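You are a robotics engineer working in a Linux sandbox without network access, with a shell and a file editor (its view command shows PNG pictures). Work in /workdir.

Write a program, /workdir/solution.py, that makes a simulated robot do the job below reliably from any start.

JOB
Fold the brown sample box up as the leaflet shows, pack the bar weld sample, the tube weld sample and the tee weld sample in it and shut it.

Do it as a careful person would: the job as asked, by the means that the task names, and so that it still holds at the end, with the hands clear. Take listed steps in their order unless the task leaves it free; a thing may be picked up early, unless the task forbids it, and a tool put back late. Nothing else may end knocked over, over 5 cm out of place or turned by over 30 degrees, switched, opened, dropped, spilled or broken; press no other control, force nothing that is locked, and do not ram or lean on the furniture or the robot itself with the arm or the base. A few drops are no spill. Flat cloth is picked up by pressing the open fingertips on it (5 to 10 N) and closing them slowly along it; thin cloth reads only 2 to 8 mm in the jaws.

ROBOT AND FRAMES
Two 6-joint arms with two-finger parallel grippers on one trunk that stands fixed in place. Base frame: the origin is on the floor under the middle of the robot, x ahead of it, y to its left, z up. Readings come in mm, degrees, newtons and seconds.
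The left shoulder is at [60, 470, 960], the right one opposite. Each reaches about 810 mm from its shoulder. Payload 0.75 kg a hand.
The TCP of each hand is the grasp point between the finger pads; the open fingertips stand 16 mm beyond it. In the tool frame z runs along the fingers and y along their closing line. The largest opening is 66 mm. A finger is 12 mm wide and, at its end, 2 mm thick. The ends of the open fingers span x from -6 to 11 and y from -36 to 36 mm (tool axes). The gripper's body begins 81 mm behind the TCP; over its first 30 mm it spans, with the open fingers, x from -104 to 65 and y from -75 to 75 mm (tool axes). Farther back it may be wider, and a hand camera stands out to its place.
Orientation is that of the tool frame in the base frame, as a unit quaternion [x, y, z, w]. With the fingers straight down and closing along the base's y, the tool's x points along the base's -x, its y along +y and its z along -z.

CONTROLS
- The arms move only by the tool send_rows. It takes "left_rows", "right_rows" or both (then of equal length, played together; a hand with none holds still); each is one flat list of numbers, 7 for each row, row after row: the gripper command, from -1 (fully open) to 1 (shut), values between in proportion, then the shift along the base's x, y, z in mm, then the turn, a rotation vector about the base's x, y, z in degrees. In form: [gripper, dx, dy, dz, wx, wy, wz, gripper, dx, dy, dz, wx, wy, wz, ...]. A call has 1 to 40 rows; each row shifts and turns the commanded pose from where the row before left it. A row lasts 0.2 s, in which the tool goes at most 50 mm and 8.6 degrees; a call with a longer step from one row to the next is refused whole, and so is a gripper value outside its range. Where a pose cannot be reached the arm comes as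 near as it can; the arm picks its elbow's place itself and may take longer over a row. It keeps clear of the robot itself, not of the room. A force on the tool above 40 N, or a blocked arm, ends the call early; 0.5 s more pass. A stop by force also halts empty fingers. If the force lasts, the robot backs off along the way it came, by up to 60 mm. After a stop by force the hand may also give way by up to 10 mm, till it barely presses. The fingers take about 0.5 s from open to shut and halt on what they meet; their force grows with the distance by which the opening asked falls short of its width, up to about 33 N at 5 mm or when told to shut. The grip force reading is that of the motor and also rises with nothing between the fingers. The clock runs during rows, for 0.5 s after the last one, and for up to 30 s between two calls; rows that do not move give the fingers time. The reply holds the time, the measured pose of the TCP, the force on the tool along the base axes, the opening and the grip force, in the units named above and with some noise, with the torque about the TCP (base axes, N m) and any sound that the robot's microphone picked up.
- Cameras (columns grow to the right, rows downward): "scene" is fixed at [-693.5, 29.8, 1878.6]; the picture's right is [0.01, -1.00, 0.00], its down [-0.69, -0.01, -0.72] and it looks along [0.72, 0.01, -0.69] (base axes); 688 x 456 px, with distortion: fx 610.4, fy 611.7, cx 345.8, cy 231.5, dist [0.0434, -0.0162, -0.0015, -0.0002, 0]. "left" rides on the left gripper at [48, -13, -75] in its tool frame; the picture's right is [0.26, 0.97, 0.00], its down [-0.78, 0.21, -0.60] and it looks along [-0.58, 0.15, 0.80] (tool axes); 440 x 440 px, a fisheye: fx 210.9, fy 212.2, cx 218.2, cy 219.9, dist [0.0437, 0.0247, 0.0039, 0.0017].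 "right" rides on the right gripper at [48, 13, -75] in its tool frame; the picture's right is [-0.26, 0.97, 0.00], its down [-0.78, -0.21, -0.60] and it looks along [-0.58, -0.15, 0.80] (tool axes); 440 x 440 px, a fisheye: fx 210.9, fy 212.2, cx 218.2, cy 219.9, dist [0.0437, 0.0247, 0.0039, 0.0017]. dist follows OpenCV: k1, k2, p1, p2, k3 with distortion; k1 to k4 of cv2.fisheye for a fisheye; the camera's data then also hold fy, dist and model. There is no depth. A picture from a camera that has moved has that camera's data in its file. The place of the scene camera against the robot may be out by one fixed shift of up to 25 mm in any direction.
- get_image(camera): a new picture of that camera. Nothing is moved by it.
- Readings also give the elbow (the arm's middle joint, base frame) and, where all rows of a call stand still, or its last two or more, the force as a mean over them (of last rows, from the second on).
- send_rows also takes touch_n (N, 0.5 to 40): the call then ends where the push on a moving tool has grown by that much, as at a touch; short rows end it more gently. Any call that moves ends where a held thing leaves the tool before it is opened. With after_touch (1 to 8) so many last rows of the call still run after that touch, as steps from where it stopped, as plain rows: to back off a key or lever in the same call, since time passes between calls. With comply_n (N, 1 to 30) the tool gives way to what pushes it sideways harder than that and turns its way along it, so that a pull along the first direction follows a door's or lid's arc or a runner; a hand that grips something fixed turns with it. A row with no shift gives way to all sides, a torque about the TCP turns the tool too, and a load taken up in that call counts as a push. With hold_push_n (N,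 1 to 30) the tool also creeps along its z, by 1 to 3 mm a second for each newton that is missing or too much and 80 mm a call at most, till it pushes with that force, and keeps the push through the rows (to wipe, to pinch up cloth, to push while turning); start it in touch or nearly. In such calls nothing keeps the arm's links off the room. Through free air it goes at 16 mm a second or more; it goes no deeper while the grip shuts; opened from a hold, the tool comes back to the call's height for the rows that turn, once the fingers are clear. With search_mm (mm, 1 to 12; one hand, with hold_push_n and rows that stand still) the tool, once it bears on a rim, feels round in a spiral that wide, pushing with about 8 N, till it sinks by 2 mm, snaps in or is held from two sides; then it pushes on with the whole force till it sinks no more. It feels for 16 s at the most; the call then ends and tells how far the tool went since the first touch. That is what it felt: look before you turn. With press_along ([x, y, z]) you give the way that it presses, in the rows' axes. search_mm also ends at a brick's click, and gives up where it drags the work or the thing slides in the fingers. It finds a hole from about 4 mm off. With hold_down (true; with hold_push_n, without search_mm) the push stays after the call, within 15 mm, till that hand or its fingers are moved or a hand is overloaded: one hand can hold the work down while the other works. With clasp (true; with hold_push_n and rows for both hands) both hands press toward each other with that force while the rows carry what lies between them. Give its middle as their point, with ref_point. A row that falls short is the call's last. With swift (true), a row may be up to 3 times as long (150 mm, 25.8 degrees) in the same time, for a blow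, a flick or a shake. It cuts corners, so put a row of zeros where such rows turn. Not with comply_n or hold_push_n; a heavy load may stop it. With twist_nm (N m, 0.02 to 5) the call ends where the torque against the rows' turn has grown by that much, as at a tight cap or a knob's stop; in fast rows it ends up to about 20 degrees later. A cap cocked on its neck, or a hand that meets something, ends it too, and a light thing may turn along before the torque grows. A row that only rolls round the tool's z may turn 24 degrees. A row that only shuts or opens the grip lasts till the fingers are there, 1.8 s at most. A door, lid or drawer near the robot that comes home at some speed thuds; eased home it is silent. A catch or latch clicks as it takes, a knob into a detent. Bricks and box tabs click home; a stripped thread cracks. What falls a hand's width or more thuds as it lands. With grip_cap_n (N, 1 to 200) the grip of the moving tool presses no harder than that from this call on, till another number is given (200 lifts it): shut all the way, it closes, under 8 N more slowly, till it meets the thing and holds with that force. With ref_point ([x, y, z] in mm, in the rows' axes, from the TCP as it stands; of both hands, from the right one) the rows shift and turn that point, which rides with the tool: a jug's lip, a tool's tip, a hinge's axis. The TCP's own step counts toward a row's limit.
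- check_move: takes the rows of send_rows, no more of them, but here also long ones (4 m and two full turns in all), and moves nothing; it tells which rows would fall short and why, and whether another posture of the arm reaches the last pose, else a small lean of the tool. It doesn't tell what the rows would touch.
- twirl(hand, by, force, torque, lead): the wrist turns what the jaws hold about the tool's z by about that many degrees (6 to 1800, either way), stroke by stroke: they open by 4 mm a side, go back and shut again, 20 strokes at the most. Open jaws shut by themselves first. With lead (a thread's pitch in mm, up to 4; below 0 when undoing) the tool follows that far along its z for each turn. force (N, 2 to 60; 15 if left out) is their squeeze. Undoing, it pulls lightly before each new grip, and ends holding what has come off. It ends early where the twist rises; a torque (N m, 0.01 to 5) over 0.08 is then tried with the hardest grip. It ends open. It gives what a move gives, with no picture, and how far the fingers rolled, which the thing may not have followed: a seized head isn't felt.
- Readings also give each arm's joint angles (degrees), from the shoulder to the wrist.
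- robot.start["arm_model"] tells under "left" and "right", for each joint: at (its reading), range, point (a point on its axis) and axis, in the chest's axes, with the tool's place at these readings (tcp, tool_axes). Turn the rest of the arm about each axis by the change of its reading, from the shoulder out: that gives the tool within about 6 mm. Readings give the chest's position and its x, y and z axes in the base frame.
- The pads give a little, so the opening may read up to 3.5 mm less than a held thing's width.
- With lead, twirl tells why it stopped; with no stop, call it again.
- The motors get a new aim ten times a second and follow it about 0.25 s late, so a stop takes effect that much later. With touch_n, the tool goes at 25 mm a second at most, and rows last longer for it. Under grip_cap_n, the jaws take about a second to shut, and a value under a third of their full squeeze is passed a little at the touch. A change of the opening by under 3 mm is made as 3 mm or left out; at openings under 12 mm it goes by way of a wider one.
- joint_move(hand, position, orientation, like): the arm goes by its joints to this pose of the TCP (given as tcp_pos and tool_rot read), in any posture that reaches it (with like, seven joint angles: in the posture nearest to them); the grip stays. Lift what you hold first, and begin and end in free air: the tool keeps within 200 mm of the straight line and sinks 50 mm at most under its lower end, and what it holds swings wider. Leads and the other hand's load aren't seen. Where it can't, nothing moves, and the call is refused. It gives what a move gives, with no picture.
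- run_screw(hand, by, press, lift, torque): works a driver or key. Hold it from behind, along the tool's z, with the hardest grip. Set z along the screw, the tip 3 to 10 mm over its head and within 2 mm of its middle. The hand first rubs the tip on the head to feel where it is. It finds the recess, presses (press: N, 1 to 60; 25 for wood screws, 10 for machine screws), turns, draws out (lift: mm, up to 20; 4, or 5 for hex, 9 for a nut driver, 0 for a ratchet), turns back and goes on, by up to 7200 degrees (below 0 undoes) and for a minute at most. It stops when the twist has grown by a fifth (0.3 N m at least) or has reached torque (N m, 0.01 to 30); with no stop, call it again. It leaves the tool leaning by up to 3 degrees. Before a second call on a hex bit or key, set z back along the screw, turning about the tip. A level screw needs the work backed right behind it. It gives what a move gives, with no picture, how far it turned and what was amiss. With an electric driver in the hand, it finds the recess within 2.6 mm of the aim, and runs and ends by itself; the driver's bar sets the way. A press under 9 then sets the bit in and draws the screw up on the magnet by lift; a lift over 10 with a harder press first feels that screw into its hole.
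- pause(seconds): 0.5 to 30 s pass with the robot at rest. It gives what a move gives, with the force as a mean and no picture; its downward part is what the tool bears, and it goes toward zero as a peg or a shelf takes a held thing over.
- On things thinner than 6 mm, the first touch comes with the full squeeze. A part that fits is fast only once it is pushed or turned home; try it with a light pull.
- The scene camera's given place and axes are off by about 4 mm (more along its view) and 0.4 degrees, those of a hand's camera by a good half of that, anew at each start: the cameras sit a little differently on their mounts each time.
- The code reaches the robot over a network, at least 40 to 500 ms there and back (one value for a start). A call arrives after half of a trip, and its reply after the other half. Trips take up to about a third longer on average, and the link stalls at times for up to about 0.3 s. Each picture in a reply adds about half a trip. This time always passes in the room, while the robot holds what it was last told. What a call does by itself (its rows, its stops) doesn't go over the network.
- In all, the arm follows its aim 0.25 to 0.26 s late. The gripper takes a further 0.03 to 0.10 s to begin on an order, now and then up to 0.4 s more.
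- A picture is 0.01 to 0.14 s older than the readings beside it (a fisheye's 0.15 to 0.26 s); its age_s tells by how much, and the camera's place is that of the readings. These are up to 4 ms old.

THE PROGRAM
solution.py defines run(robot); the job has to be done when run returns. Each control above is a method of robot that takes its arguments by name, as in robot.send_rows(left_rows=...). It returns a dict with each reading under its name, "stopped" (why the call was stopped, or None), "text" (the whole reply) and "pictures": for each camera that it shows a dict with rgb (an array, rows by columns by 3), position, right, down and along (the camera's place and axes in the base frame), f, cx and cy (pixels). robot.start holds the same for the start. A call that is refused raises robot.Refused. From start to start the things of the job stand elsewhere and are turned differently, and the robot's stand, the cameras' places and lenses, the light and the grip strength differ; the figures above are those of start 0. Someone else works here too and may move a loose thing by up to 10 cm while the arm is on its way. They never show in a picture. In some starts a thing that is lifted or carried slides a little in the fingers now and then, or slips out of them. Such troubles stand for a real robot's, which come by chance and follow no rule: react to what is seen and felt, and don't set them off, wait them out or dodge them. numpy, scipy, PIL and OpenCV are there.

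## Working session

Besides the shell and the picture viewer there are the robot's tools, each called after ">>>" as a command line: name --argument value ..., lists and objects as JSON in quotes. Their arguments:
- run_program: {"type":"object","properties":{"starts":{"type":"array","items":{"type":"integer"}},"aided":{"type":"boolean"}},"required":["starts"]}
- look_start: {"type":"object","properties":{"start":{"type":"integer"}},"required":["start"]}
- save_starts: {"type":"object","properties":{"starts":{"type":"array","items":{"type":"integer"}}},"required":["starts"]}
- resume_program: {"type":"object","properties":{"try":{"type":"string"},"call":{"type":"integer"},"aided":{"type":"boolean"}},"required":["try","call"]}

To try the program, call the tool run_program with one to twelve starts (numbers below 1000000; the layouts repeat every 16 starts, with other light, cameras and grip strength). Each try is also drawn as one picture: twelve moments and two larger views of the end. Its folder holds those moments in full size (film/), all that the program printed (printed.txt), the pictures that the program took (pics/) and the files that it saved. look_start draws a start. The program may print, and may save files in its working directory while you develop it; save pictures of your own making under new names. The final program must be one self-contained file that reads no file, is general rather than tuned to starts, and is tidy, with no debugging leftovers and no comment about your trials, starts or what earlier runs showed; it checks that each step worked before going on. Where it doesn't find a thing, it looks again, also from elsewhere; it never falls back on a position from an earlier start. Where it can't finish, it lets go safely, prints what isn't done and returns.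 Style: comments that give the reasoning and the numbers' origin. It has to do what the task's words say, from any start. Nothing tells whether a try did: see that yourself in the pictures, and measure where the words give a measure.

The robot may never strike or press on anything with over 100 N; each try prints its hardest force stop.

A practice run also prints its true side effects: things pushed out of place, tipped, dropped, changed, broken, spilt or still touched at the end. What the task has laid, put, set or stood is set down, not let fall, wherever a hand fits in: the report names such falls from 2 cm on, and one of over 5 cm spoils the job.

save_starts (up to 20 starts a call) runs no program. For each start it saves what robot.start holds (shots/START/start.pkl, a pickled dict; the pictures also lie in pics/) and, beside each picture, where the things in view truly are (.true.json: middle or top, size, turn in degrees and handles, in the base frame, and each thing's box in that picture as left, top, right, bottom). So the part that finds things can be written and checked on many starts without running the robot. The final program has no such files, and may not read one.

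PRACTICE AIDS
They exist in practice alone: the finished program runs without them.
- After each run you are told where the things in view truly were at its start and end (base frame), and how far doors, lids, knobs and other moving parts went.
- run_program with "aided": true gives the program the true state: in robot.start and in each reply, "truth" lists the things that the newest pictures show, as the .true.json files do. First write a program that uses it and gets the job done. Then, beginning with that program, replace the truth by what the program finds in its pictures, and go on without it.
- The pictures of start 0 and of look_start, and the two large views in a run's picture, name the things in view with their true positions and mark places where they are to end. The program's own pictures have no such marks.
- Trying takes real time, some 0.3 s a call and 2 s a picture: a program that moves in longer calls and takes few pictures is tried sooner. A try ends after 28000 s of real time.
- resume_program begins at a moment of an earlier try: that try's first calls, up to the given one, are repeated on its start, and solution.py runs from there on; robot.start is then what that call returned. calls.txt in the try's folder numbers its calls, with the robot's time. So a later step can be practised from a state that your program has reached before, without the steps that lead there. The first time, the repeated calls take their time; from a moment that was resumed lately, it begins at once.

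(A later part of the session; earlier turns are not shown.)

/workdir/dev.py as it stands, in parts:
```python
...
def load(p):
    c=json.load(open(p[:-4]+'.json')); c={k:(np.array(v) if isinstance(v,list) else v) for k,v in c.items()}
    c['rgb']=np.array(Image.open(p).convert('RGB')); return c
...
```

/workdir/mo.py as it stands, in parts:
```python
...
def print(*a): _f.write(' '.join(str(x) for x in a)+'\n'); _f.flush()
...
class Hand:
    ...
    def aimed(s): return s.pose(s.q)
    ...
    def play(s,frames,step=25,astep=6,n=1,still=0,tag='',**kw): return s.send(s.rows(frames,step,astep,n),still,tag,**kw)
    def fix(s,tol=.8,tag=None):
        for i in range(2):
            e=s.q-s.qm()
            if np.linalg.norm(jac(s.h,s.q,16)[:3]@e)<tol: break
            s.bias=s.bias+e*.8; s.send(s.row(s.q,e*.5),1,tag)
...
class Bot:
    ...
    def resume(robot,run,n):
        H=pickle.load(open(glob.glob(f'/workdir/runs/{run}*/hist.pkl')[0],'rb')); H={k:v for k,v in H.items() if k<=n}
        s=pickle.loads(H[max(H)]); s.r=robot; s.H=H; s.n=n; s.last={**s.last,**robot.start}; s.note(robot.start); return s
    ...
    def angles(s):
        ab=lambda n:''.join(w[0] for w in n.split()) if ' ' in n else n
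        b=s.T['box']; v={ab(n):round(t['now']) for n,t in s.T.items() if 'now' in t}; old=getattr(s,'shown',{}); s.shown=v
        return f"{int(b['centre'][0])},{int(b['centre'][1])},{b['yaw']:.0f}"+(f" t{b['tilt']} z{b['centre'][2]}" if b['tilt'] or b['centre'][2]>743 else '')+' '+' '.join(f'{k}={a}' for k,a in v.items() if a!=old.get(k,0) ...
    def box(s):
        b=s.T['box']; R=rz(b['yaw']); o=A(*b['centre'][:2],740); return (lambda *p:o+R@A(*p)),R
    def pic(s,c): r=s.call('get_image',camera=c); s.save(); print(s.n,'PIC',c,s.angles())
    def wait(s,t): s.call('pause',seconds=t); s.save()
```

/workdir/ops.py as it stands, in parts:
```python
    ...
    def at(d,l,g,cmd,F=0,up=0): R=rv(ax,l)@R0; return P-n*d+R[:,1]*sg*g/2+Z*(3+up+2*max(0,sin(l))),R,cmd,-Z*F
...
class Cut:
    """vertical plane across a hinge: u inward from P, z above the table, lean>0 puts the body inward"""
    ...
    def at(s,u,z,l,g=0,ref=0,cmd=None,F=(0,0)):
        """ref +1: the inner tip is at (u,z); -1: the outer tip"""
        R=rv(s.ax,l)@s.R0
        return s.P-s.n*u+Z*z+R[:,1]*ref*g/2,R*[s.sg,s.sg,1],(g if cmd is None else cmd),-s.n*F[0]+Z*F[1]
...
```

```bash
cd /workdir; cat ops.py; cat exp.py; cat solution.py; cat fake.py; cat o; cat sheet.py
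```

```text
from mo import *
def drag(b,h,src,dst):
    R=frame(-Z,np.cross(Z,src-SH[h.h])); h.fly(src+Z*20,R,66); h.play([(src+Z*3,R),(src,R,None,-Z*8)],10,tag=None)
    h.play([(dst,R,None,-Z*8+unit(dst-src)*3)],15,tag='drag'); p,_=h.pose(); h.play([(A(*p[:2],src[2]+2),R),(A(*p[:2],src[2]+40),R)],tag=None)
def grasp(b,h,P,n,L,t0,top=57,hold=6,face=True,first=50):
    """P on the crease (table level), n outward; returns True when the panel is held by its faces"""
    ax=np.cross(n,Z); R0=frame(-Z,n); sg=h.turn([(P,rv(ax,l)@R0) for l in (-3,25,top)]); R0=R0*[sg,sg,1]
    S,N=(15,18) if t0<6 else (12,15)
    def at(d,l,g,cmd,F=0,up=0): R=rv(ax,l)@R0; return P-n*d+R[:,1]*sg*g/2+Z*(3+up+2*max(0,sin(l))),R,cmd,-Z*F
    def roll(l0,l1,F=N,tag='roll',g1=None):
        g=h.gap+2; g1=g if g1 is None else g1; m=int(np.ceil(abs(l1-l0)/5.5))
        return h.play([at(2,l0+(l1-l0)*t,g+(g1-g)*t,floor,F) for t in np.arange(1,m+1)/m],tag=tag and f'{tag} {l1}')
    g=L*cos(t0)+4; W=min(66,g+10); l=-3.2
    h.fly(*at(7,l,W,W,0,4)[:3],height=740+30+L*sin(t0)); h.fix(); h.play([at(7,l,W,W,N)],n=3,tag='land')
    h.play([at(4,l,g,0,N)],n=4,tag='close',grip_cap_n=S)
    l1=28 if t0<6 else first if t0<40 else 25
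    ok=roll(l,l1); l=l1
    if ok and face and t0>22:
        if h.gap>6: roll(l,0,N*.7,'back',3); l=0
        if h.gap<12:
            h.play([(None,None,0,h.F)],tag=None,grip_cap_n=22); roll(l,top,8); b.wait(hold); print('held',b.angles()); roll(top,0,3,'back'); return True
    if ok and not face and t0>6: b.wait(hold); print('held',b.angles())
    if ok and l>15: roll(l,15,6,'back'); l=15
    g=h.gap; W=min(66,L+10); h.play([at(4,l,(g+W)/2,(g+W)/2,0,3),at(7,l,W,W,0,8),at(7,l,W,W,0,14),at(7,-3,W,W,0,75)],tag='open',grip_cap_n=200)
    return False
def fold(b,h,name,P,n,L,**kw):
    for k in range(6):
        B,R=b.box(); t0=b.T[name]['now']
        if grasp(b,h,B(*P,0),R@n,L,t0,**kw): return
        b.pic(h.h)
    raise RuntimeError('fold failed')
def carry(b,h,x,y,yaw):
    B,R=b.box(); p,Rt=h.pose(); o=B(0,0,0); d=yaw-b.T['box']['yaw']; m=int(max(abs(d)/6,np.hypot(x-o[0],y-o[1])/25,1))+1
    h.play([(o+(A(x,y,740)-o)*t+rz(d*t)@(p-o)+Z*2*(t<1),rz(d*t)@Rt) for t in np.arange(1,m+1)/m],tag='carry')
def leave(b,h,g=14,up=60):
    p,R=h.aimed(); h.play([(p+Z*3,R),(p+Z*3,R,g),(p+Z*3,R,g),(p+Z*up,R,g)],tag='leave',grip_cap_n=200)
def hold(b,h,p,z,y,N=18):
    R=frame(z,y); sg=h.turn([(p,R)]); R=R*[sg,sg,1]; h.fly(p+Z*8,R,0); h.fix(2); h.play([(p,R,0,-Z*N)],n=3,tag='hold')
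def ear(b,h,sx,sy,side,top=148,hold=4,r=36,depth=22):
    B,Rb=b.box(); up=Rb@A(sx*cos(side),0,sin(side)); d=Rb@Y*sy; H=B(sx*91.5,sy*78.3,1.5)+up*(47-depth); ax=up*sx*sy
    R0=frame(-up,np.cross(up,d)); at=lambda a,R0:(H+rv(ax,a)@d*r,rv(ax,a)@R0)
    sg=h.turn([at(a,R0) for a in (0,50,100,top)]); R0=R0*[sg,sg,1]; p,R=at(0,R0)
    h.fly(p+up*35,R,26); h.play([(p,R)],15,tag=None); h.play([(p,R,0)],n=3,tag='grip',grip_cap_n=25)
    h.play([at(a,R0) for a in np.linspace(0,top,20)[1:]],astep=9,tag='ear'); b.wait(hold); print('held',b.angles())
    h.play([at(a,R0) for a in np.linspace(top,95,8)[1:]],astep=9,tag=None); leave(b,h,14,45)
def park(b,h):
    sg=1 if h.h=='left' else -1; h.fly(A(360,sg*440,1000),DOWN,66)
class Cut:
    """vertical plane across a hinge: u inward from P, z above the table, lean>0 puts the body inward"""
    def __init__(s,h,P,n,keys):
        s.P,s.n,s.ax,s.R0,s.sg=P,n,np.cross(n,Z),frame(-Z,n),1
        s.sg=h.turn([s.at(u,z,l)[:2] for u,z,l in keys])
    def at(s,u,z,l,g=0,ref=0,cmd=None,F=(0,0)):
        """ref +1: the inner tip is at (u,z); -1: the outer tip"""
        R=rv(s.ax,l)@s.R0
        return s.P-s.n*u+Z*z+R[:,1]*ref*g/2,R*[s.sg,s.sg,1],(g if cmd is None else cmd),-s.n*F[0]+Z*F[1]
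def finish(b,h,P,n,L,t0,top=150,k=.01,link=0,hold=6,depth=13,N=10):
    rho=L-depth; e=lambda t:A(-cos(t),sin(t)); m=lambda t:A(-sin(t),-cos(t))
    pt=lambda t:A(0,1.5)+link*e(t/2)+rho*e(t)
    force=lambda t:-m(t)*k*min(max(t-t0,0),(16.8 if link else 8.4)+.34*t)*1000/rho-e(t)*N
    c=Cut(h,P,n,[(*pt(t0),t0-90),(*pt(110),20),(*pt(135),42)])
    h.fly(*c.at(*(pt(t0)+e(t0)*30),t0-90,26)[:3]); h.play([c.at(*pt(t0),t0-90,26)],15,tag=None); h.fix()
    h.play([c.at(*pt(t0),t0-90,0)],n=3,tag='grip',grip_cap_n=25)
    h.play([c.at(*pt(t),t-90,0,F=force(t)) for t in np.linspace(t0,132,11)],tag='roll')
    fr=[]
    for s in np.linspace(0,1,7)[1:]:
        t=132+(top-132)*s; fr.append(c.at(*(pt(t)+1.5*m(t)),42-6*s,3+13*s,-1,F=force(t)+e(t)*N*s*.5))
    h.play(fr,tag='push',grip_cap_n=200); b.wait(hold); print('held',b.angles())
    h.play([c.at(*(pt(t)+2*m(t)),min(36,t-90),16,-1,F=force(t)*.3+e(t)*N*.3) for t in np.linspace(top,95,7)[1:]]+[c.at(*(pt(92)+e(92)*40+2*m(92)),2,16,-1)],tag='back')
def take(b,h,sx,y=0,depth=25):
    B,R=b.box(); t=b.T['right side' if sx>0 else 'left side']['now']; e=A(-cos(t),sin(t)); pt=A(0,1.5)+(48.5-depth)*e
    c=Cut(h,B(sx*91.5,y,0),R@X*sx,[(*pt,t-90)])
    h.fly(*c.at(*(pt+e*40),t-90,26)[:3]); h.play([c.at(*pt,t-90,26)],15,tag=None); h.play([c.at(*pt,t-90,0)],n=3,tag=None,grip_cap_n=25)
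def release(b,h,g=14):
    p,R=h.aimed(); h.play([(p,R,g),(p,R,g),(p,R,g),(p-R[:,2]*45,R,g)],tag='leave',grip_cap_n=200)
NM={1:'right',-1:'left'}
def ear(b,h,sx,sy,top=148,hold=4,r=36,depth=22):
    side=b.T[NM[sx]+' side']['now']; a0=b.T[NM[sx]+(' back' if sy>0 else ' front')+' ear']['now']
    B,Rb=b.box(); up=Rb@A(sx*cos(side),0,sin(side)); d=Rb@Y*sy; H=B(sx*91.5,sy*78.3,1.5)+up*(47-depth); ax=up*sx*sy
    R0=frame(-up,np.cross(up,d)); at=lambda a,R0:(H+rv(ax,a)@d*r,rv(ax,a)@R0)
    sg=h.turn([at(a,R0) for a in (a0,50,100,top)]); R0=R0*[sg,sg,1]; p,R=at(a0,R0)
    h.fly(p+up*35,R,26); h.play([(p,R)],15,tag=None); h.fix(1.5); h.play([(p,R,0)],n=3,tag='grip',grip_cap_n=25)
    h.play([at(a,R0) for a in np.linspace(a0,top,21)[1:]],astep=9,tag='ear'); b.wait(hold); print('held',b.angles())
    h.play([at(a,R0) for a in np.linspace(top,90,8)[1:]],astep=9,tag=None); release(b,h)
def fold2(b,h,ang,P,n,L,**kw):
    for k in range(6):
        B,R=b.box()
        if grasp(b,h,B(*P,0),R@n,L,ang(),**kw): return
        b.pic(h.h)
    raise RuntimeError('fold failed')
def pinch(b,h,P,n,span,t0,top=48,hold=4,face=True,S2=18,d=7,floor=0):
    """span: how far the panel's edge lies outside the hinge; True when it ends held by its faces"""
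    c=Cut(h,P,n,[(4,3,-3),(2,4,25),(2,5,top)]); S,N=(14,18) if t0<6 else (12,15)
    at=lambda u,l,g,cmd,F=0,up=0:c.at(u,3+up+2*max(0,sin(l)),l,g,1,cmd,(0,-F))
    def roll(l0,l1,F=N,tag='roll',g1=None):
        g=h.gap+2; g1=g if g1 is None else g1; m=int(np.ceil(abs(l1-l0)/5.5))
        return h.play([at(2,l0+(l1-l0)*t,g+(g1-g)*t,floor,F) for t in np.arange(1,m+1)/m],tag=tag and f'{tag} {l1}')
    W=min(66,span+14); l=-3.2; d=min(d,(W-span)/2)
    h.fly(*at(d,l,W,W,0,4)[:3],height=740+95); h.fix(); h.play([at(d,l,W,W,N)],n=3,tag=None)
    h.play([at(4,l,span+4,floor,N)],n=4,tag='close',grip_cap_n=S)
    ok=roll(l,26); l=26
    if ok and (h.gap>.6*span or t0>15):
        ok=top==l or roll(l,top); l=top
        if ok and face and t0>18:
            h.play([(None,None,0,h.F)],tag=None,grip_cap_n=S2)
            if h.gap>10: roll(l,0,N*.7,'back',3); l=0
            if h.gap<12:
                if l<top: roll(l,top,8)
                b.wait(hold); print('held',b.angles()); roll(top,0,3,'back'); release(b,h); return True
        elif ok:
            if not face and t0>18 and not floor: h.play([(None,None,0,h.F)],n=3,tag='squeeze',grip_cap_n=S2)
            b.wait(hold); print('held',b.angles())
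    if ok and l>12: roll(l,12,4,None); l=12
    g=h.gap+2; h.play([at(2,l,g,floor,0,2)],n=1,tag=None); h.play([at(3,l,g+10,g+10,0,6),at(4,l,W,W,0,8),at(6,l,W,W,0,12),at(6,-3,W,W,0,85)],tag='open',grip_cap_n=200)
    return False
def chain(fw,wt,iw,rho,off=1.5):
    e=lambda t:A(-cos(t),sin(t)); a=fw+wt+iw
    return A(0,1.5)+48.1*e(fw)+6.9*e(fw+wt)+rho*e(a)+off*A(-sin(a),-cos(a)),a
def rollover(b,h):
    B,R=b.box(); s0=[b.T[k]['now'] for k in ('front wall','wall top','inner wall')]
    c=Cut(h,B(0,-81.5,0),-R@Y,[(0,90,30),(35,55,15),(8,15,0)])
    K=np.array([(*s0,47,30,66,0),(66,11,s0[2]+11,38,28,66,1),(77,25,s0[2]+17,37,20,66,1),(84,42,s0[2]+22,38,10,54,1),(88,57,86,39,3,36,1),(90,72,92,38,0,20,1),(90,80,98,36,0,9,1)])
    def at(k):
        fw,wt,iw,rho,l,g,f=k; p,a=chain(fw,wt,iw,rho); F=f*11*(8.4+.34*wt)/rho*A(sin(a)*(a<180),cos(a)); return c.at(*p,l,g,1,F=F)
    p,Rt,g,_=at(K[0]); h.fly(p+Z*25-R@Y*8,Rt,66); h.play([at(K[0])],tag=None); h.fix()
    for k0,k1 in zip(K,K[1:]): h.play([at(k0+(k1-k0)*t) for t in np.arange(1,6)/5],tag=f'roll {k1[:3]}')
    p,Rt=h.aimed(); h.play([(p,Rt,0)],n=4,tag='squeeze',grip_cap_n=25); h.play([(p-Z*3,Rt,0,-Z*15)],n=4,tag='down'); b.pic(h.h); b.wait(2); h.play([(p,Rt,0)],n=2,tag='up')
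    h.play([(p,Rt,16)],n=3,tag='loose',grip_cap_n=200)
def rollover(b,h):
    B,R=b.box(); s0=[b.T[k]['now'] for k in ('front wall','wall top','inner wall')]
    c=Cut(h,B(0,-81.5,0),-R@Y,[(0,90,30),(35,55,15),(8,15,0)]); i=s0[2]
    K=np.array([(*s0,30,66,0),(s0[0]+8,6,i+12,30,66,1),(74,14,i+19,25,66,1),(85,27,i+24,15,62,1),(92,45,90,8,48,1),(94,60,92,3,33,1),(94,72,96,0,21,1),(92,80,100,0,10,1)])
    def at(k):
        fw,wt,iw,l,g,f=k; p,a=chain(fw,wt,iw,35); s=115+l
        if a<s: p=chain(fw,wt,iw,46.5)[0]-11.5*A(-cos(s),sin(s))
        F=f*11*(8.4+.34*wt)/35*A(min(.4,sin(a))*(a<200),-1 if a<215 else cos(a)); return c.at(*p,l,g,1,F=F)
    p,Rt,g,_=at(K[0]); h.fly(p+Z*25,Rt,66); h.play([(p+Z*4,Rt)],tag=None); h.fix()
    for k0,k1 in zip(K,K[1:]): h.play([at(k0+(k1-k0)*t) for t in np.arange(1,6)/5],tag=f'roll {k1[:3]}')
    p,Rt=h.aimed(); h.play([(p,Rt,0)],n=4,tag='squeeze',grip_cap_n=25); h.play([(p-Z*3,Rt,0,-Z*15)],n=4,tag='down'); b.pic(h.h); b.wait(2); h.play([(p,Rt,0)],n=2,tag='up')
    h.play([(p,Rt,16)],n=3,tag='loose',grip_cap_n=200)
def roll2(b,h,x=0):
    B,R=b.box(); t=b.T['front wall']['now']; u0=-55*cos(t)-9
    c=Cut(h,B(x,-81.5,0),-R@Y,[(u0,40,0),(20,60,-35),(8,15,0)]); at=lambda u,z,l,g,F=(0,0),cmd=None:c.at(u,z,l,g,-1,cmd,F)
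    h.fly(*at(u0,100,0,66)[:3]); h.play([at(u0,37,0,66)],tag=None); h.fix()
    h.play([at(-18,44,0,66,(4,0)),at(-1.5,46,0,66,(8,0))],6,tag='push')
    h.play([at(-1.5,46,-35,66,(8,0))],astep=5,tag='lean'); h.play([at(-1.5,46,-35,41,(8,0))],n=4,tag='over')
    h.play([at(-1.5,46-6*s,-35*(1-s),41-6*s,(8,-5*s)) for s in np.linspace(0,1,9)[1:]],tag='press')
    h.play([at(-1.5,40-14*s,0,35-13*s,(6,-5)) for s in np.linspace(0,1,6)[1:]],tag='down')
    h.play([at(-1.5,26-8*s,0,22-10*s,(3,-3)) for s in np.linspace(0,1,6)[1:]],tag='in')
    h.play([at(-1.5,18,0,10,cmd=0)],n=5,tag='squeeze'); b.pic(h.h)
    h.play([at(-1.5,14,0,10,(0,-20),cmd=0)],n=5,tag='push'); b.pic(h.h); b.wait(3); print('held',b.angles())
def roll2(b,h,x=0):
    B,R=b.box(); t=b.T['front wall']['now']; u0=-55*cos(t)-9; U=-5
    c=Cut(h,B(x,-81.5,0),-R@Y,[(u0,40,0),(20,60,-35),(8,15,0)]); at=lambda u,z,l,g,F=(0,0),cmd=None:c.at(u,z,l,g,-1,cmd,F)
    h.fly(*at(u0,100,0,66)[:3]); h.play([at(u0,34,0,66)],tag=None); h.fix()
    h.play([at(-18,40,0,66,(2,0)),at(U,42,0,66,(4,0))],6,tag='push')
    h.play([at(U,42,-38,66,(5,-2))],astep=5,tag='lean'); h.fix(1.5,'fix'); h.play([at(U,42,-38,44,(5,-2))],n=4,tag='over')
    h.play([at(U,42-6*s,-38*(1-s),44-8*s,(4,-2-3*s)) for s in np.linspace(0,1,9)[1:]],tag='press')
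    h.play([at(U,36-10*s,0,36-12*s,(3,-5)) for s in np.linspace(0,1,6)[1:]],tag='down')
    h.play([at(U+2*s,26-8*s,0,24-12*s,(0,-3)) for s in np.linspace(0,1,6)[1:]],tag='in')
    h.play([at(-1.5,18,0,10,cmd=0)],n=5,tag='squeeze'); b.pic(h.h)
    h.play([at(-1.5,14,0,10,(0,-15),cmd=0)],n=5,tag='push'); b.pic(h.h); b.wait(3); print('held',b.angles())
def roll2(b,h,x=0):
    B,R=b.box(); t=b.T['front wall']['now']; u0=-55*cos(t)-9; U=-6
    c=Cut(h,B(x,-81.5,0),-R@Y,[(u0,40,0),(20,60,-35),(8,15,0)]); at=lambda u,z,l,g,F=(0,0),cmd=None:c.at(u,z,l,g,-1,cmd,F)
    h.fly(*at(u0,100,0,66)[:3]); h.play([at(u0,34,0,66)],tag=None); h.fix()
    h.play([at(-18,40,0,66,(2,0)),at(U,42,0,66,(3,0))],6,tag='push')
    h.play([at(U,42,-38,66,(4,-2))],astep=5,tag=None); h.fix(1.5); h.play([at(U,42,-38,46,(4,-2))],n=4,tag='over')
    h.play([at(U,42-6*s,-38*(1-s),46-6*s,(3,-2-3*s)) for s in np.linspace(0,1,9)[1:]],tag='press')
    h.play([at(U,36-9*s,0,40-4*s,(0,-5-5*s)) for s in np.linspace(0,1,6)[1:]],tag='down')
    h.play([at(U+2*s,27-7*s,0,36-11*s,(0,-10)) for s in np.linspace(0,1,6)[1:]],tag='in')
    h.play([at(U+2+2*s,20-5*s,0,25-9*s,(0,-10)) for s in np.linspace(0,1,6)[1:]],tag='in2')
    h.play([at(-1.5,15,0,10,(0,-5),cmd=0)],n=5,tag='squeeze'); return c
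def roll3(b,h,x=0):
    B,R=b.box(); f0,w0,i0=[b.T[k]['now'] for k in ('front wall','wall top','inner wall')]
    c=Cut(h,B(x,-81.5,0),-R@Y,[(0,85,0),(-5,50,-28),(8,15,0)])
    wall=lambda fw,r,off=1.5:A(0,1.5)+r*A(-cos(fw),sin(fw))+off*A(-sin(fw),-cos(fw))
    def one(fw,wt,iw,rho,l,F,g=66): return c.at(*chain(fw,wt,iw,rho)[0],l,g,1,F=F)
    def two(fw,wt,iw,rho,r,F,off=2.5):
        a=chain(fw,wt,iw,rho)[0]; d=a-wall(fw,r,off); return c.at(*a,-deg(np.arctan2(d[1],d[0])),np.linalg.norm(d),1,F=F)
    def lin(f,k0,k1,n,F0,F1): return [f(*(A(*k0)+(A(*k1)-A(*k0))*t),A(*F0)+(A(*F1)-A(*F0))*t) for t in np.arange(1,n+1)/n]
    p,Rt,g,_=one(f0,w0,i0,44,10,(0,0)); p=p-R@Y*6
    h.fly(p+Z*25,Rt,66); h.play([(p,Rt)],tag=None); h.fix()
    h.play(lin(one,(f0,w0,i0,44,10),(60,6,106,40,-20),9,(0,0),(0,-3)),tag='flat')
    h.play([two(60,6,106,40,38,(0,-3))],n=4,tag='touch')
    h.play(lin(two,(60,6,106,40,38),(75,8,112,40,38),5,(0,-3),(2,-4)),tag='75')
    h.play(lin(two,(75,8,112,40,38),(90,12,118,40,33),5,(2,-4),(2,-4)),tag='90')
    h.play(lin(two,(90,12,118,40,33),(90,28,122,39,21),5,(2,-4),(1,-6)),tag='down')
    h.play(lin(two,(90,28,122,39,21),(90,48,122,38,16),5,(1,-6),(0,-5)),tag='in')
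    h.play([c.at(3,17,0,0)],n=5,tag='squeeze',grip_cap_n=25); return c
def lean_to(h,a,p,az=0):
    """tool leaning by a toward its shoulder, camera below"""
    r=rz(az)@unit((p-SH[h.h])*[1,1,0]); return frame(r*sin(a)-Z*cos(a),np.cross(Z,r))
def roll6(b,h,r,xr=-50,xl=45,l=-65):
    B,R=b.box(); t=b.T['front wall']['now']
    hold(b,h,B(20,15,3),R@A(0,-.45,-1),R@Y,18); B,R=b.box()
    u0=-27/np.tan(rad(t))-10
    c=Cut(r,B(xr,-81.5,0),-R@Y,[(u0,50,l),(10,40,l)]); at=lambda u,z,g,F=(0,0),cmd=None:c.at(u,z,l,g,-1,cmd,F)
    print(deg(r.ik(*at(0,27,28)[:2])))
    r.fly(*at(u0-25,30,66)[:3],height=860); r.play([at(u0,26,66)],tag=None); r.fix()
    r.play([at(-12,29,66,(2,0)),at(-4,29,66,(3,0))],5,still=2,tag='push')
    r.play([at(-3,28,29,(3,-2))],n=6,tag='over'); r.play([at(-3,28,29,(2,-14))],n=3,still=2,tag='press')
    p,Rt=h.aimed(); h.play([(p+Z*3,Rt)],n=2,tag='unload'); 
    k=Cut(h,B(xl,-81.5,0),-R@Y,[(45,70,25),(8,14,30)])
    def tip(wt,iw,F,rho=38): p,a=chain(90,wt,iw,rho,3); return k.at(*p,25+5*(a-200)/70,0,F=F*A(sin(a),cos(a)))
    h.play([k.at(75,70,25)],tag=None); h.play([k.at(38,58,25)],tag=None); h.fix()
    h.play([tip(8,110,0),tip(12,118,3),tip(18,122,4)],5,tag='down')
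    h.play([tip(30,123,5),tip(42,123,7)],4,tag='in'); h.play([tip(60,120,8)],3,still=3,tag='in2'); b.pic(h.h)
    for F in (20,26): r.play([at(-3,26,29,(3,-F))],n=3,still=4,tag=f'F{F}')
    b.pic(h.h); b.pic('scene')
from ops import *
def run(robot):
    b=Bot.resume(robot,'037',308); h=b.L; r=b.R; B,R=b.box(); l=-69
    c=Cut(r,B(-50,-81.5,0),-R@Y,[(-30,50,l),(10,60,l)]); at=lambda u,z,g,F=(0,0),cmd=None:c.at(u,z,l,g,-1,cmd,F)
    r.play([at(-6,32,36),at(-25,36,36)],tag=None); r.play([at(-25,66,0)],n=3,tag=None,grip_cap_n=200); r.play([at(11,62,0)],tag=None); r.fix(tag='fix')
    r.play([at(11,56,0)],n=2,tag='on'); r.firm=True
    p,Rt=h.aimed(); h.play([(p,Rt,0,-Z*10)],n=3,still=3,tag='cap8',grip_cap_n=8)
    for F in (8,14,20,25,29):
        if not r.play([at(11,55,0,(F*.3,-F))],n=3,still=6,tag=f'F{F}'): break
        print(b.T['wall top']['now'],b.T['inner wall']['now'],b.T['front wall']['now'])
    b.pic('left'); b.wait(3); print(b.angles())
    h.play([(None,None,16,h.F)],n=3,still=4,tag='16');  b.pic('left'); b.pic('scene')
import sys,traceback; sys.path.insert(0,'/workdir')
def run(robot):
    import mo
    try:
        import exp; exp.run(robot)
    except Exception: mo.print(traceback.format_exc()[-700:])
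"""Kinematic stand-in for dry runs (dev only)."""
import numpy as np, pickle, glob
from scipy.spatial.transform import Rotation as Rot
class Fake:
    def __init__(s): s.start={}; s.s=None
    def get(s):
        return {'stopped':None,'text':'',**s.s}
    def init(s):
        import mo,gc
        if s.s is None:
            s.b=[o for o in gc.get_objects() if isinstance(o,mo.Bot)][0]; s.s={k:v for k,v in s.b.last.items() if k not in('truth','text','stopped')}
    def upd(s):
        import kin
        for h in (s.b.L,s.b.R):
            p,R=kin.fk(h.h,h.q-h.offs); s.s[h.h+'_tcp_pos']=p; s.s[h.h+'_tool_rot']=Rot.from_matrix(R).as_quat(); s.s[h.h+'_finger_gap']=max(h.g,2.2)
    def send_rows(s,**kw): s.init(); s.upd(); return s.get()
    def joint_move(s,**kw): s.init(); return s.get()
    def pause(s,**kw): s.init(); return s.get()
    get_image=pause
if __name__=='__main__':
    import os,sys,traceback; os.makedirs('/tmp/dry',exist_ok=True); os.chdir('/tmp/dry'); sys.path.insert(0,'/workdir')
    import exp
    try: exp.run(Fake()); print('dry ok')
    except Exception: print(traceback.format_exc()[-600:])
#!/bin/bash
d=$(ls -dt /workdir/runs/$1*/ | head -1); cat $d/out.txt | sed -e 's/\[ */[/g; s/  */ /g; s/\. /.0 /g'
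import sys,glob
from PIL import Image, ImageDraw
run=sys.argv[1]; keys=sys.argv[2].split(','); cols=int(sys.argv[3]) if len(sys.argv)>3 else 4; sc=float(sys.argv[4]) if len(sys.argv)>4 else 1
d=sorted(glob.glob(f'/workdir/runs/{run.strip(".")}*'))[-1]
fs=[]
allp=sorted(glob.glob(d+'/pics/*.png'))
for k in keys:
    if k.startswith('i'): fs.append(allp[int(k[1:])])
    elif k.startswith('f'): fs+=sorted(glob.glob(f'{d}/film/{int(k[1:]):02d}_*.png'))
    elif ':' in k: a,b=k.split(':'); fs+=[f for f in allp if int(a)<=int(f.split('/')[-1].split('_')[0])<=int(b)]
    else: fs+=sorted(glob.glob(f'{d}/pics/{int(k):03d}_*.png'))
ims=[]
for f in fs:
    im=Image.open(f).convert('RGB'); im=im.resize((int(im.width*sc),int(im.height*sc)),Image.LANCZOS); ImageDraw.Draw(im).text((3,3),f.split('/')[-1],fill=(255,255,0)); ims.append(im)
rows=[ims[i:i+cols] for i in range(0,len(ims),cols)]
W=max(sum(i.width for i in r) for r in rows); H=sum(max(i.height for i in r) for r in rows)
o=Image.new('RGB',(W,H)); y=0
for r in rows:
    x=0
    for i in r: o.paste(i,(x,y)); x+=i.width
    y+=max(i.height for i in r)
o.save('/workdir/v/a.png'); print(o.size)
```

```bash
cd /workdir; ./o 039; ls runs/039*/ runs/039*/pics | tail -30; python3 sheet.py 039 i-3,i-2,i-1 3 1; cat dev.py; ls v | head -50
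```

```text
312 r fix err [-0.4 1.7 10.7] 1d F [1 2 3] gap 0.0 | 380,247,9 ls=88 wt=58 iw=121 rs=88
313 r fix err [2.2 -0.6 1.5] 0d F [-11 -10 5] gap 0.0 | 380,247,9 
314 r on err [3.0 -0.4 3.3] 1d F [-7 -7 6] gap 0.0 | 380,247,9 
315 l cap8 err [1.8 1.2 5.7] 1d F [3 -3 0] gap 9.5 | 379,249,9 fw=90 wt=59 iw=120
316 r F8 err [1.2 -2.8 -1.6] 0d F [4 3 8] gap 0.0 | 379,249,9 rlw=0
59.3 120.0 90.5
317 r F14 err [1.3 -2.9 -1.9] 1d F [4 0 14] gap 0.0 | 379,249,9 wt=60
59.7 119.7 90.5
318 r F20 err [1.2 -3.0 -2.0 ] 1d F [7 6 18] gap 0.0 | 379,249,9 
59.9 119.5 90.5
319 r F25 err [0.6 -3.8 -2.4] 1d F [10 7 21] gap 0.0 | 379,249,9 iw=119
60.1 119.3 90.5
320 r F29 err [0.5 -3.8 -2.5] 1d F [8 4 25] gap 0.0 | 378,249,9 
60.3 119.2 90.5
321 PIC left 378,249,9 
378,249,9 
323 l 16 err [1.1 3.0 4.7] 0d F [3 -3 1] gap 17.1 | 378,249,9 wt=58 iw=113
324 PIC left 378,249,9 
325 PIC scene 378,249,9 
runs/039_start1/:
calls.txt
film
film.png
hist.pkl
out.txt
pics
printed.txt
solution.py

runs/039_start1/pics:
365_left.json
365_left.png
379_left.json
379_left.png
382_left.json
382_left.png
383_scene.json
383_scene.png
(1568, 456)
"""Development helpers (not used by the final program)."""
import numpy as np, cv2, json, pickle
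from PIL import Image
def load(p):
    c=json.load(open(p[:-4]+'.json')); c={k:(np.array(v) if isinstance(v,list) else v) for k,v in c.items()}
    c['rgb']=np.array(Image.open(p).convert('RGB')); return c
def project(c,P):
    P=np.asarray(P,float); d=P-c['position']
    x,y,z=d@c['right'],d@c['down'],d@c['along']; k=c['dist']
    if c['model']=='fisheye':
        r=np.hypot(x,y)+1e-9; t=np.arctan2(r,z); t2=t*t
        s=t*(1+t2*(k[0]+t2*(k[1]+t2*(k[2]+t2*k[3]))))/r; u,v=x*s,y*s
    else:
        a,b=x/z,y/z; r2=a*a+b*b; s=1+r2*(k[0]+r2*(k[1]+r2*k[4]))
        u=a*s+2*k[2]*a*b+k[3]*(r2+2*a*a); v=b*s+k[2]*(r2+2*b*b)+2*k[3]*a*b
    return np.stack([u*c['f']+c['cx'],v*c['fy']+c['cy']],-1)
def ortho(c,o,ex,ey,w,h,res):
    U,V=np.meshgrid((np.arange(int(w/res))+.5)*res-w/2,h/2-(np.arange(int(h/res))+.5)*res)
    P=np.array(o)+U[...,None]*np.array(ex)+V[...,None]*np.array(ey)
    m=project(c,P).astype(np.float32)
    return cv2.remap(c['rgb'],m[...,0],m[...,1],cv2.INTER_CUBIC)
a.png
l0.png
left0.png
left1.png
right0.png
right1.png
scene0.png
scene1.png
scene2.png
scene3.png
```

View /workdir/v/a.png

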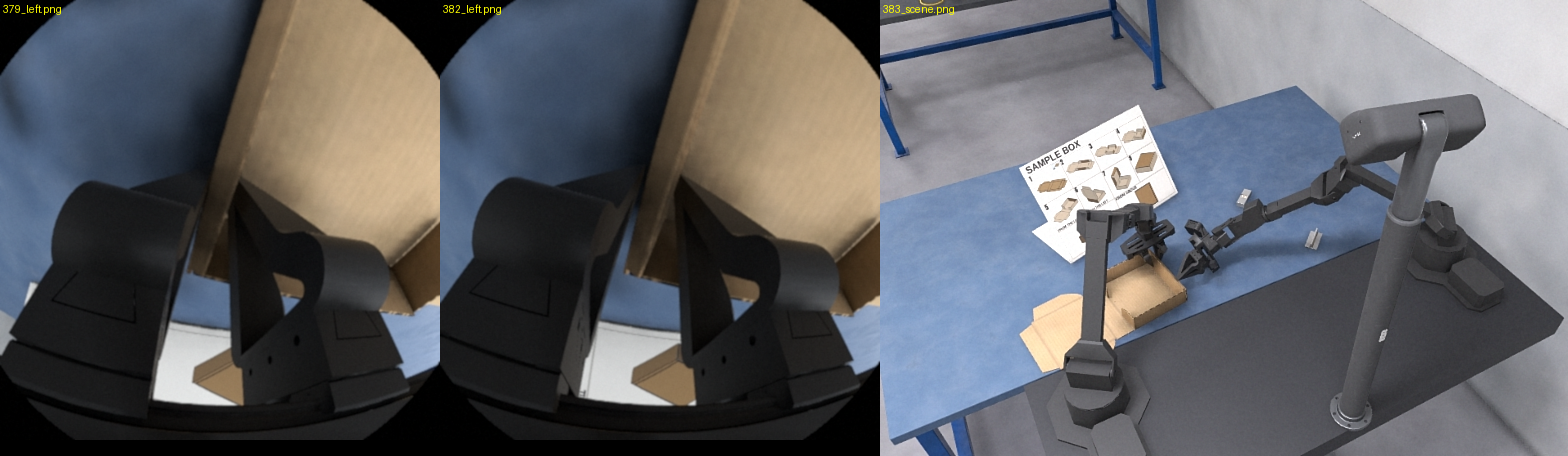

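```bash
cd /workdir; for r in 031 032 034 037 038; do echo == $r; ./o $r | cut -c1-150 | tail -32; done
```

```text
== 031
209 l close err [-0.2 -3.1 1.1] 1d F [5 -10 11] gap 56.0 | 373,295,-1 wt=0
210 l roll 26 err [-3.1 0.1 -1.7] 1d F [5 -7 10] gap 43.4 | 374,301,-2 wt=9 iw=26
211 l roll 48 err [-2.1 -4.3 -0.3] 2d F [1 -6 25] gap 42.6 | 375,302,-3 wt=4 iw=53
held 375,302,-3 wt=2 iw=55
STOP stopped in row 1 (left hand): the held thing left the tool; the comman
215 l open err [4.0 -3.2 5.2] 1d F [0 1 -6] gap 66.1 | 373,314,-1 wt=0 iw=28
216 PIC left 373,314,-1 
223 l close err [-1.0 -1.7 0.9] 1d F [5 -9 8] gap 47.9 | 373,311,-1 
224 l roll 26 err [-3.8 0.3 -1.9] 1d F [5 -6 6] gap 35.6 | 373,317,-2 wt=6 iw=54
225 l roll 48 err [-3.3 -4.1 -0.3] 1d F [2 -5 19] gap 34.2 | 373,317,-2 wt=4 iw=78
STOP stopped in row 5 (left hand): the held thing left the tool; the comman
227 l back 0 err [0.0 0.0 0.] 0d F [-3 1 3] gap 2.5 | 373,317,-2 wt=9 iw=100
228 l roll 48 err [-0.9 0.2 0.7] 2d F [2 -1 7] gap 2.2 | 375,320,-2 wt=23 iw=111
held 375,319,-2 
230 l back 0 err [0.4 -1.6 4.8] 1d F [-6 6 2] gap 2.2 | 376,319,-2 fw=1 wt=12 iw=76
231 l leave err [3.1 -2.7 6.0 ] 1d F [0 2 -6] gap 14.0 | 377,323,-2 wt=10 iw=64
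232 PIC left 377,323,-2 
239 l close err [0.9 -9.8 3.0 ] 1d F [3 -6 14] gap 40.6 | 377,321,-2 fw=-3 wt=3 iw=50
240 l roll 26 err [-6.0 2.4 -9.3] 2d F [3 -3 7] gap 0.0 | 373,330,-3 fw=0 wt=7
243 l open err [-1.7 -1.3 -5.5] 1d F [0 1 -5] gap 64.7 | 374,332,-2 
244 PIC left 374,332,-2 
249 l close err [1.3 -10.3 3.0 ] 2d F [1 -6 15] gap 37.0 | 374,332,-2 fw=-2 wt=3
250 l roll 26 err [-3.7 0.1 -8.7] 1d F [4 -2 15] gap 0.0 | 371,337,-3 fw=0 wt=7
253 l open err [-2.6 -1.9 -3.6] 1d F [0 1 -5] gap 65.2 | 370,338,-3 
254 PIC left 370,338,-3 
259 l close err [0.5 -8.2 3.0 ] 1d F [1 -7 17] gap 42.6 | 370,347,-3 t1 z743.0 fw=-3 wt=2 iw=0
260 l roll 26 err [-2.9 0.9 -5.9] 1d F [5 -5 17] gap 17.4 | 368,357,-4 fw=0 wt=6 iw=18
263 l open err [-2.7 4.2 -7.3] 1d F [0 2 -6] gap 65.2 | 367,376,-3 
264 PIC left 367,376,-3 
265 PIC scene 367,376,-3 
== 032
208 l land err [-2.1 -0.3 1.6] 1d F [-3 2 30] gap 65.0 | 372,298,-1 
209 l close err [-2.4 -4.0 1.2] 1d F [1 -4 14] gap 54.3 | 373,296,-1 wt=0
210 l roll 8 err [-3.0 -3.3 0.4] 1d F [5 -10 14] gap 54.0 | 374,297,-1 wt=5 iw=14
211 l roll 18 err [-2.9 -2.9 0.2] 1d F [6 -10 14] gap 53.2 | 374,297,-1 wt=9 iw=21
212 l roll 28 err [-2.9 -2.7 -0.1] 1d F [5 -7 15] gap 52.4 | 374,297,-1 wt=14 iw=28
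213 l roll 38 err [-2.7 -3.8 -1.0 ] 1d F [0 -4 25] gap 49.8 | 374,297,-1 wt=13 iw=40
214 l roll 48 err [-2.2 -4.1 -1.3] 2d F [4 -7 24] gap 48.2 | 374,298,-1 wt=8 iw=56
held 373,298,-1 wt=6 iw=58
216 PIC left 373,298,-1 
STOP stopped in row 5 (left hand): the held thing left the tool; the comman
219 l open err [4.3 -2.7 5.7] 1d F [0 1 -5] gap 65.8 | 371,304,0 wt=0 iw=28
220 PIC left 371,304,0 
226 l land err [1.4 -0.1 1.8] 0d F [-8 10 28] gap 65.0 | 371,304,0 
227 l close err [0.9 -2.8 1.1] 1d F [5 -8 16] gap 45.1 | 371,302,0 wt=1
228 l roll 8 err [0.2 -4.4 0.6] 1d F [8 -10 13] gap 42.6 | 371,303,0 wt=2 iw=41
229 l roll 18 err [-0.9 -4.2 -0.1] 1d F [8 -9 11] gap 40.6 | 371,305,-1 wt=4 iw=50
230 l roll 28 err [-1.6 -4.0 -0.3] 1d F [6 -8 14] gap 37.2 | 371,307,-1 wt=6 iw=59
231 l roll 38 err [-1.2 -5.2 -0.5] 2d F [0 -5 24] gap 36.1 | 371,307,-1 wt=5 iw=71
232 l roll 48 err [-0.8 2.4 -8.3] 2d F [1 -3 19] gap 14.3 | 371,307,-1 wt=7 iw=110
held 371,306,-1 wt=5 iw=130
234 PIC left 371,306,-1 
237 l open err [0.0 -2.0 -2.9] 0d F [1 1 -6] gap 63.8 | 372,317,-1 wt=1 iw=74
238 PIC left 372,317,-1 
== 034
208 l land err [-1.1 1.9 0.7] 0d F [2 -5 31] gap 66.1 | 372,298,-1 wt=0
209 l close err [-1.2 1.3 0.7] 0d F [5 -7 22] gap 64.7 | 372,298,-1 
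210 l roll 2 err [-1.2 3.6 0.5] 0d F [4 -6 18] gap 64.4 | 372,298,-1 wt=2 iw=10
211 l roll 8 err [-1.4 3.8 0.2] 0d F [5 -6 15] gap 63.6 | 372,298,-1 wt=5 iw=15
212 l roll 18 err [-1.4 3.7 -0.3] 0d F [5 -6 17] gap 62.2 | 372,298,-1 wt=11 iw=22
213 l roll 28 err [-1.2 3.3 -0.9] 1d F [3 -4 17] gap 59.4 | 372,298,-1 wt=14 iw=32
214 l roll 38 err [-1.0 2.6 -1.5] 1d F [0 -1 28] gap 55.7 | 372,298,-1 wt=11 iw=49
STOP stopped in row 3 (left hand): the held thing left the tool; the comman
215 l roll 48 err [0.0 0.0 0.] 0d F [-3 2 1] gap 52.9 | 372,298,-1 wt=9 iw=63
held 372,298,-1 
217 PIC left 372,298,-1 
220 l open err [5.8 -1.8 6.2] 2d F [0 0 -5] gap 63.8 | 373,302,0 wt=-2 iw=26
221 PIC left 373,302,0 
== 037
[-1.0 -0.0 0.]
302 l above err [-1.9 0.1 -3.3] 0d F [-7 8 1] gap 49.8 | 376,247,9 iw=111
STOP stopped in row 12 (left hand): the held thing left the tool; the comma
305 l down err [0.0 0.0 0.] 0d F [1 -1 2] gap 31.4 | 377,245,9 t1 z743.0 ls=86 lfe=90 fw=90 wt=20 iw=123 bw=-2 rs=86 rfe=90
306 l in err [-0.0 0.5 3.9] 0d F [0 -1 6] gap 22.4 | 378,245,9 t1 z743.0 ls=87 wt=31 iw=125 bw=-1 rs=87
307 l squeeze err [0.9 -1.6 5.6] 1d F [8 -10 -5] gap 13.4 | 379,244,8 fw=91 wt=47 iw=124 bw=0
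308 PIC left 379,244,9 wt=48
309 r F14 err [0.5 0.5 -1.3] 1d F [1 0 0] gap 29.1 | 378,245,9 ls=88 wt=57 iw=122 rs=88
310 r F20 err [0.0 -0.1 -2.1] 1d F [2 4 4] gap 30.2 | 377,245,10 wt=59 iw=121
311 r F26 err [-0.2 -0.6 -2.4] 1d F [9 11 8] gap 30.8 | 377,245,10 fw=90 iw=120
312 r F32 err [-1.1 -2.0 -2.9] 1d F [4 8 14] gap 31.6 | 376,244,10 
313 PIC left 376,244,10 
314 l cap8 err [-0.6 -2.3 5.8] 1d F [3 -7 -5] gap 9.5 | 376,244,10 wt=60 iw=119
315 l 16 err [-0.1 -2.4 5.6] 1d F [2 -3 0] gap 16.8 | 376,243,9 wt=61 iw=111
316 PIC left 376,243,9 
317 PIC scene 376,243,9 rlw=0
== 038
315 r F38 err [-1.1 -3.1 -4.0 ] 1d F [8 10 20] gap 32.5 | 376,244,10 t1 z742.0 wt=61 bw=-1 rlw=0
60.6 118.9 90.5
316 r F44 err [-1.2 -3.6 -4.4] 1d F [14 16 24] gap 33.3 | 375,243,10 t1 z743.0 iw=118
61.2 118.3 90.5
317 r F50 err [-1.3 -4.7 -5.2] 2d F [13 16 28] gap 34.4 | 374,243,10 t1 z743.0 wt=64 iw=116
63.7 116.0 90.3
STOP stopped in row 5 (right hand): the force on the tool passed its limit 
318 r F56 err [0.0 0.0 0.] 0d F [-4 -3 1] gap 45.1 | 374,243,10 wt=67 iw=113 bw=0
319 PIC left 374,243,10 wt=66 iw=114
375,243,10 wt=65 iw=115
321 l 16 err [-1.8 -2.5 5.9] 1d F [0 0 0] gap 14.3 | 374,240,10 wt=51 iw=121
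322 PIC left 374,240,10 
323 PIC scene 374,240,10 
```

```bash
cd /workdir; python3 - <<'E'
import json,glob
f=glob.glob('shots/1/pics/*scene.true.json')[0]
d=json.load(open(f))
for t in (d if isinstance(d,list) else d.get('things',d)): print(json.dumps(t)[:420])
E
cat an3.py | head -30
```

```text
{"name": "brown sample box", "centre": [388.0, 59.0, 741.0], "size": [183.0, 163.0, 3.0], "yaw": 1.0, "tilt": 0, "foot_top_z": [740.0, 743.0], "box": [284, 237, 365, 300]}
{"name": "bar weld sample", "centre": [589.0, -182.0, 748.0], "size": [70.0, 25.0, 16.0], "yaw": -49.0, "tilt": 0, "foot_top_z": [740.0, 756.0], "box": [356, 189, 367, 208]}
{"name": "brown sample box inside", "top": [388.0, 60.0, 743.0], "size": [156.0, 126.0], "yaw": 1.0}
{"name": "tube weld sample", "centre": [497.0, -300.0, 750.0], "size": [80.0, 20.0, 20.0], "yaw": -108.0, "tilt": 0, "foot_top_z": [740.0, 760.0], "box": [398, 197, 425, 209]}
{"name": "tee weld sample", "centre": [334.0, -276.0, 750.0], "size": [70.0, 36.0, 20.0], "yaw": -48.0, "tilt": 0, "foot_top_z": [740.0, 760.0], "box": [425, 228, 443, 250]}
{"name": "brown sample box left side", "centre": [272.0, 57.0, 741.0], "moves": "turns", "axis": [-0.02, 1.0, 0.0], "pivot": [296.0, 57.0, 741.0], "now": 0.0, "shut_open": [90.0, 0.0], "box": [313, 278, 373, 312]}
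{"name": "brown sample box left front ear", "centre": [274.0, -51.0, 741.0], "handles": [[284.0, -73.0, 741.0]], "moves": "turns", "axis": [-1.0, -0.02, 0.0], "pivot": [273.0, -21.0, 741.0], "now": -0.0, "shut_open": [90.0, 0.0], "box": [365, 271, 389, 289]}
{"name": "brown sample box front wall", "centre": [390.0, -47.0, 741.0], "moves": "turns", "axis": [-1.0, -0.02, 0.0], "pivot": [389.0, -23.0, 741.0], "now": -0.0, "shut_open": [90.0, 0.0], "box": [334, 231, 380, 278]}
{"name": "brown sample box wall top", "centre": [390.0, -75.0, 741.0], "moves": "turns", "axis": [-1.0, -0.02, 0.0], "pivot": [390.0, -71.0, 741.0], "now": -0.0, "shut_open": [90.0, 0.0], "box": [349, 231, 382, 271]}
{"name": "brown sample box inner wall", "centre": [390.0, -101.0, 741.0], "handles": [[391.0, -117.0, 741.0]], "moves": "turns", "axis": [-1.0, -0.02, 0.0], "pivot": [390.0, -78.0, 741.0], "now": 0.0, "shut_open": [90.0, 0.0], "box": [351, 227, 395, 271]}
{"name": "brown sample box left back ear", "centre": [271.0, 162.0, 741.0], "handles": [[280.0, 183.0, 741.0]], "moves": "turns", "axis": [1.0, 0.02, 0.0], "pivot": [270.0, 135.0, 741.0], "now": 0.0, "shut_open": [90.0, 0.0], "box": [295, 300, 321, 317]}
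{"name": "brown sample box back wall", "centre": [386.0, 164.0, 741.0], "moves": "turns", "axis": [1.0, 0.02, 0.0], "pivot": [387.0, 140.0, 741.0], "now": -0.0, "shut_open": [90.0, 0.0], "box": [269, 257, 312, 307]}
{"name": "brown sample box right side", "centre": [504.0, 60.0, 741.0], "moves": "turns", "axis": [0.02, -1.0, 0.0], "pivot": [479.0, 60.0, 741.0], "now": 0.0, "shut_open": [90.0, 0.0], "box": [282, 228, 334, 256]}
{"name": "brown sample box right front ear", "centre": [505.0, -47.0, 741.0], "handles": [[501.0, -70.0, 741.0]], "moves": "turns", "axis": [-1.0, -0.02, 0.0], "pivot": [505.0, -18.0, 741.0], "now": -0.0, "shut_open": [90.0, 0.0], "box": [327, 223, 351, 237]}
{"name": "brown sample box left lid wing", "centre": [279.0, 266.0, 741.0], "handles": [[265.0, 277.0, 741.0]], "moves": "turns", "axis": [-0.02, 1.0, 0.0], "pivot": [298.0, 264.0, 741.0], "now": 0.0, "shut_open": [90.0, 0.0], "box": [245, 307, 295, 336]}
{"name": "brown sample box right back ear", "centre": [502.0, 166.0, 741.0], "handles": [[497.0, 186.0, 741.0]], "moves": "turns", "axis": [1.0, 0.02, 0.0], "pivot": [503.0, 139.0, 741.0], "now": 0.0, "shut_open": [90.0, 0.0], "box": [264, 250, 285, 262]}
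import pickle,sys,glob,cv2; from kin import *; from dev import *
from scipy.optimize import least_squares
from scipy.ndimage import map_coordinates
np.set_printoptions(suppress=True,precision=1,linewidth=200)
HALF=np.array([(0,322.5),(72,322.5),(82,284),(87,282),(87,275.5),(127,259.5),(127,179),(114,153.5),(99.5,137.5),(88.5,134),(94,132),(130,132),(139,113),(140,78),(140,-78),(139,-118),(130,-137),(94,-137),(92,-131),(88,-136),(87,-183),(69,-183),(67,-186),(35,-186),(33,-183),(0,-183)],float)
def samples(half,step=6):
    P=[];N=[];I=[]
    for sg in (1,-1):
        for i,(a,b) in enumerate(zip(half[:-1],half[1:])):
            L=np.linalg.norm(b-a)
            if L<12: continue
            u=(b-a)/L; n=np.array([-u[1],u[0]])
            for t in np.linspace(3,L-3,max(2,int(L/step))): P.append((a+u*t)*[sg,1]);N.append(n*[sg,1]);I.append(i)
    return np.array(P),np.array(N),np.array(I)
def moved(c,x):
    R=Rot.from_rotvec(x[3:],degrees=True); d=dict(c); d['position']=c['position']+x[:3]
    for k in ('right','down','along'): d[k]=R.apply(c[k])
    return d
def fit(c,o,yaw,half=HALF):
    R=Rz(np.radians(yaw)); P,N,I=samples(half); P=np.c_[P,0*P[:,0]]@R.T+[o[0],o[1],740]; N=np.c_[N,0*N[:,0]]@R.T
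    P[:,2]+=3*(((c['position']-P)*N).sum(1)<0)
    im=cv2.GaussianBlur(c['rgb'].astype(np.float32),(0,0),0.7); f=im[...,0]-im[...,2]; s=f/(im.sum(-1)+30)
    x=np.zeros(6)
    for W in (24,20,12,6,3,3):
        d=moved(c,x); u=project(d,P); n=project(d,P+N*.5)-u; t=project(d,P+np.cross(N,[0,0,.5]))-u; t/=np.linalg.norm(t,axis=1)[:,None]; n-=t*(n*t).sum(1)[:,None]; n/=np.linalg.norm(n,axis=1)[:,None]
        k=np.arange(-W-3,W+3.01,.5); U=u[:,None]+k[:,None]*n[:,None]
        F=map_coordinates(f,[U[...,1],U[...,0]],order=1); S=map_coordinates(s,[U[...,1],U[...,0]],order=1)
        G=(F[:,4:-8]-F[:,8:-4])*((S[:,:-12]>0.06)&(S[:,12:]<-0.04)); j=G.argmax(1).clip(1,G.shape[1]-2); r=np.arange(len(j)); ok=G[r,j]>10
        G=F[:,4:-8]-F[:,8:-4]; a,b,e=G[r,j-1],G[r,j],G[r,j+1]; off=k[j+6]+.5*np.clip((a-e)/(2*(a-2*b+e)-1e-9),-1,1); q=u+off[:,None]*n
        res=lambda x:np.r_[((project(moved(c,x),P[ok])-q[ok])*n[ok]).sum(1),x/[20,20,20,5,5,5]]
```

```bash
cd /workdir; cat > exp.py <<'E'
from ops import *
def run(robot):
    b=Bot.resume(robot,'037',308); h=b.L; r=b.R; B,R=b.box(); l=-60
    c=Cut(r,B(-50,-81.5,0),-R@Y,[(-30,50,l),(25,60,l)]); at=lambda u,z,g,F=(0,0),cmd=None:c.at(u,z,l,g,-1,cmd,F)
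    r.play([c.at(-6,32,-65,36,-1),c.at(-25,36,-65,36,-1)],tag=None); r.play([at(-25,70,0)],n=3,tag=None,grip_cap_n=200); r.play([at(24,66,0)],tag=None); r.fix(tag='fix')
    r.play([at(24,56,0)],n=2,tag='on'); r.firm=True
    p,Rt=h.aimed(); h.play([(p,Rt,0,-Z*10)],n=3,still=3,tag='cap8',grip_cap_n=8)
    for F in (8,14,20,25,29,33):
        if not r.play([at(24,53,0,(F*.25,-F))],n=3,still=6,tag=f'F{F}'): break
        print(b.T['wall top']['now'],b.T['inner wall']['now'],b.T['front wall']['now'])
    b.pic('left'); b.pic('right'); b.wait(3); print(b.angles())
    h.play([(None,None,16,h.F)],n=3,still=4,tag='16');  b.pic('left')
    r.play([at(24,70,0)],n=3,still=4,tag='up'); b.pic('scene')
E
python3 fake.py
```

```text
dry ok
```

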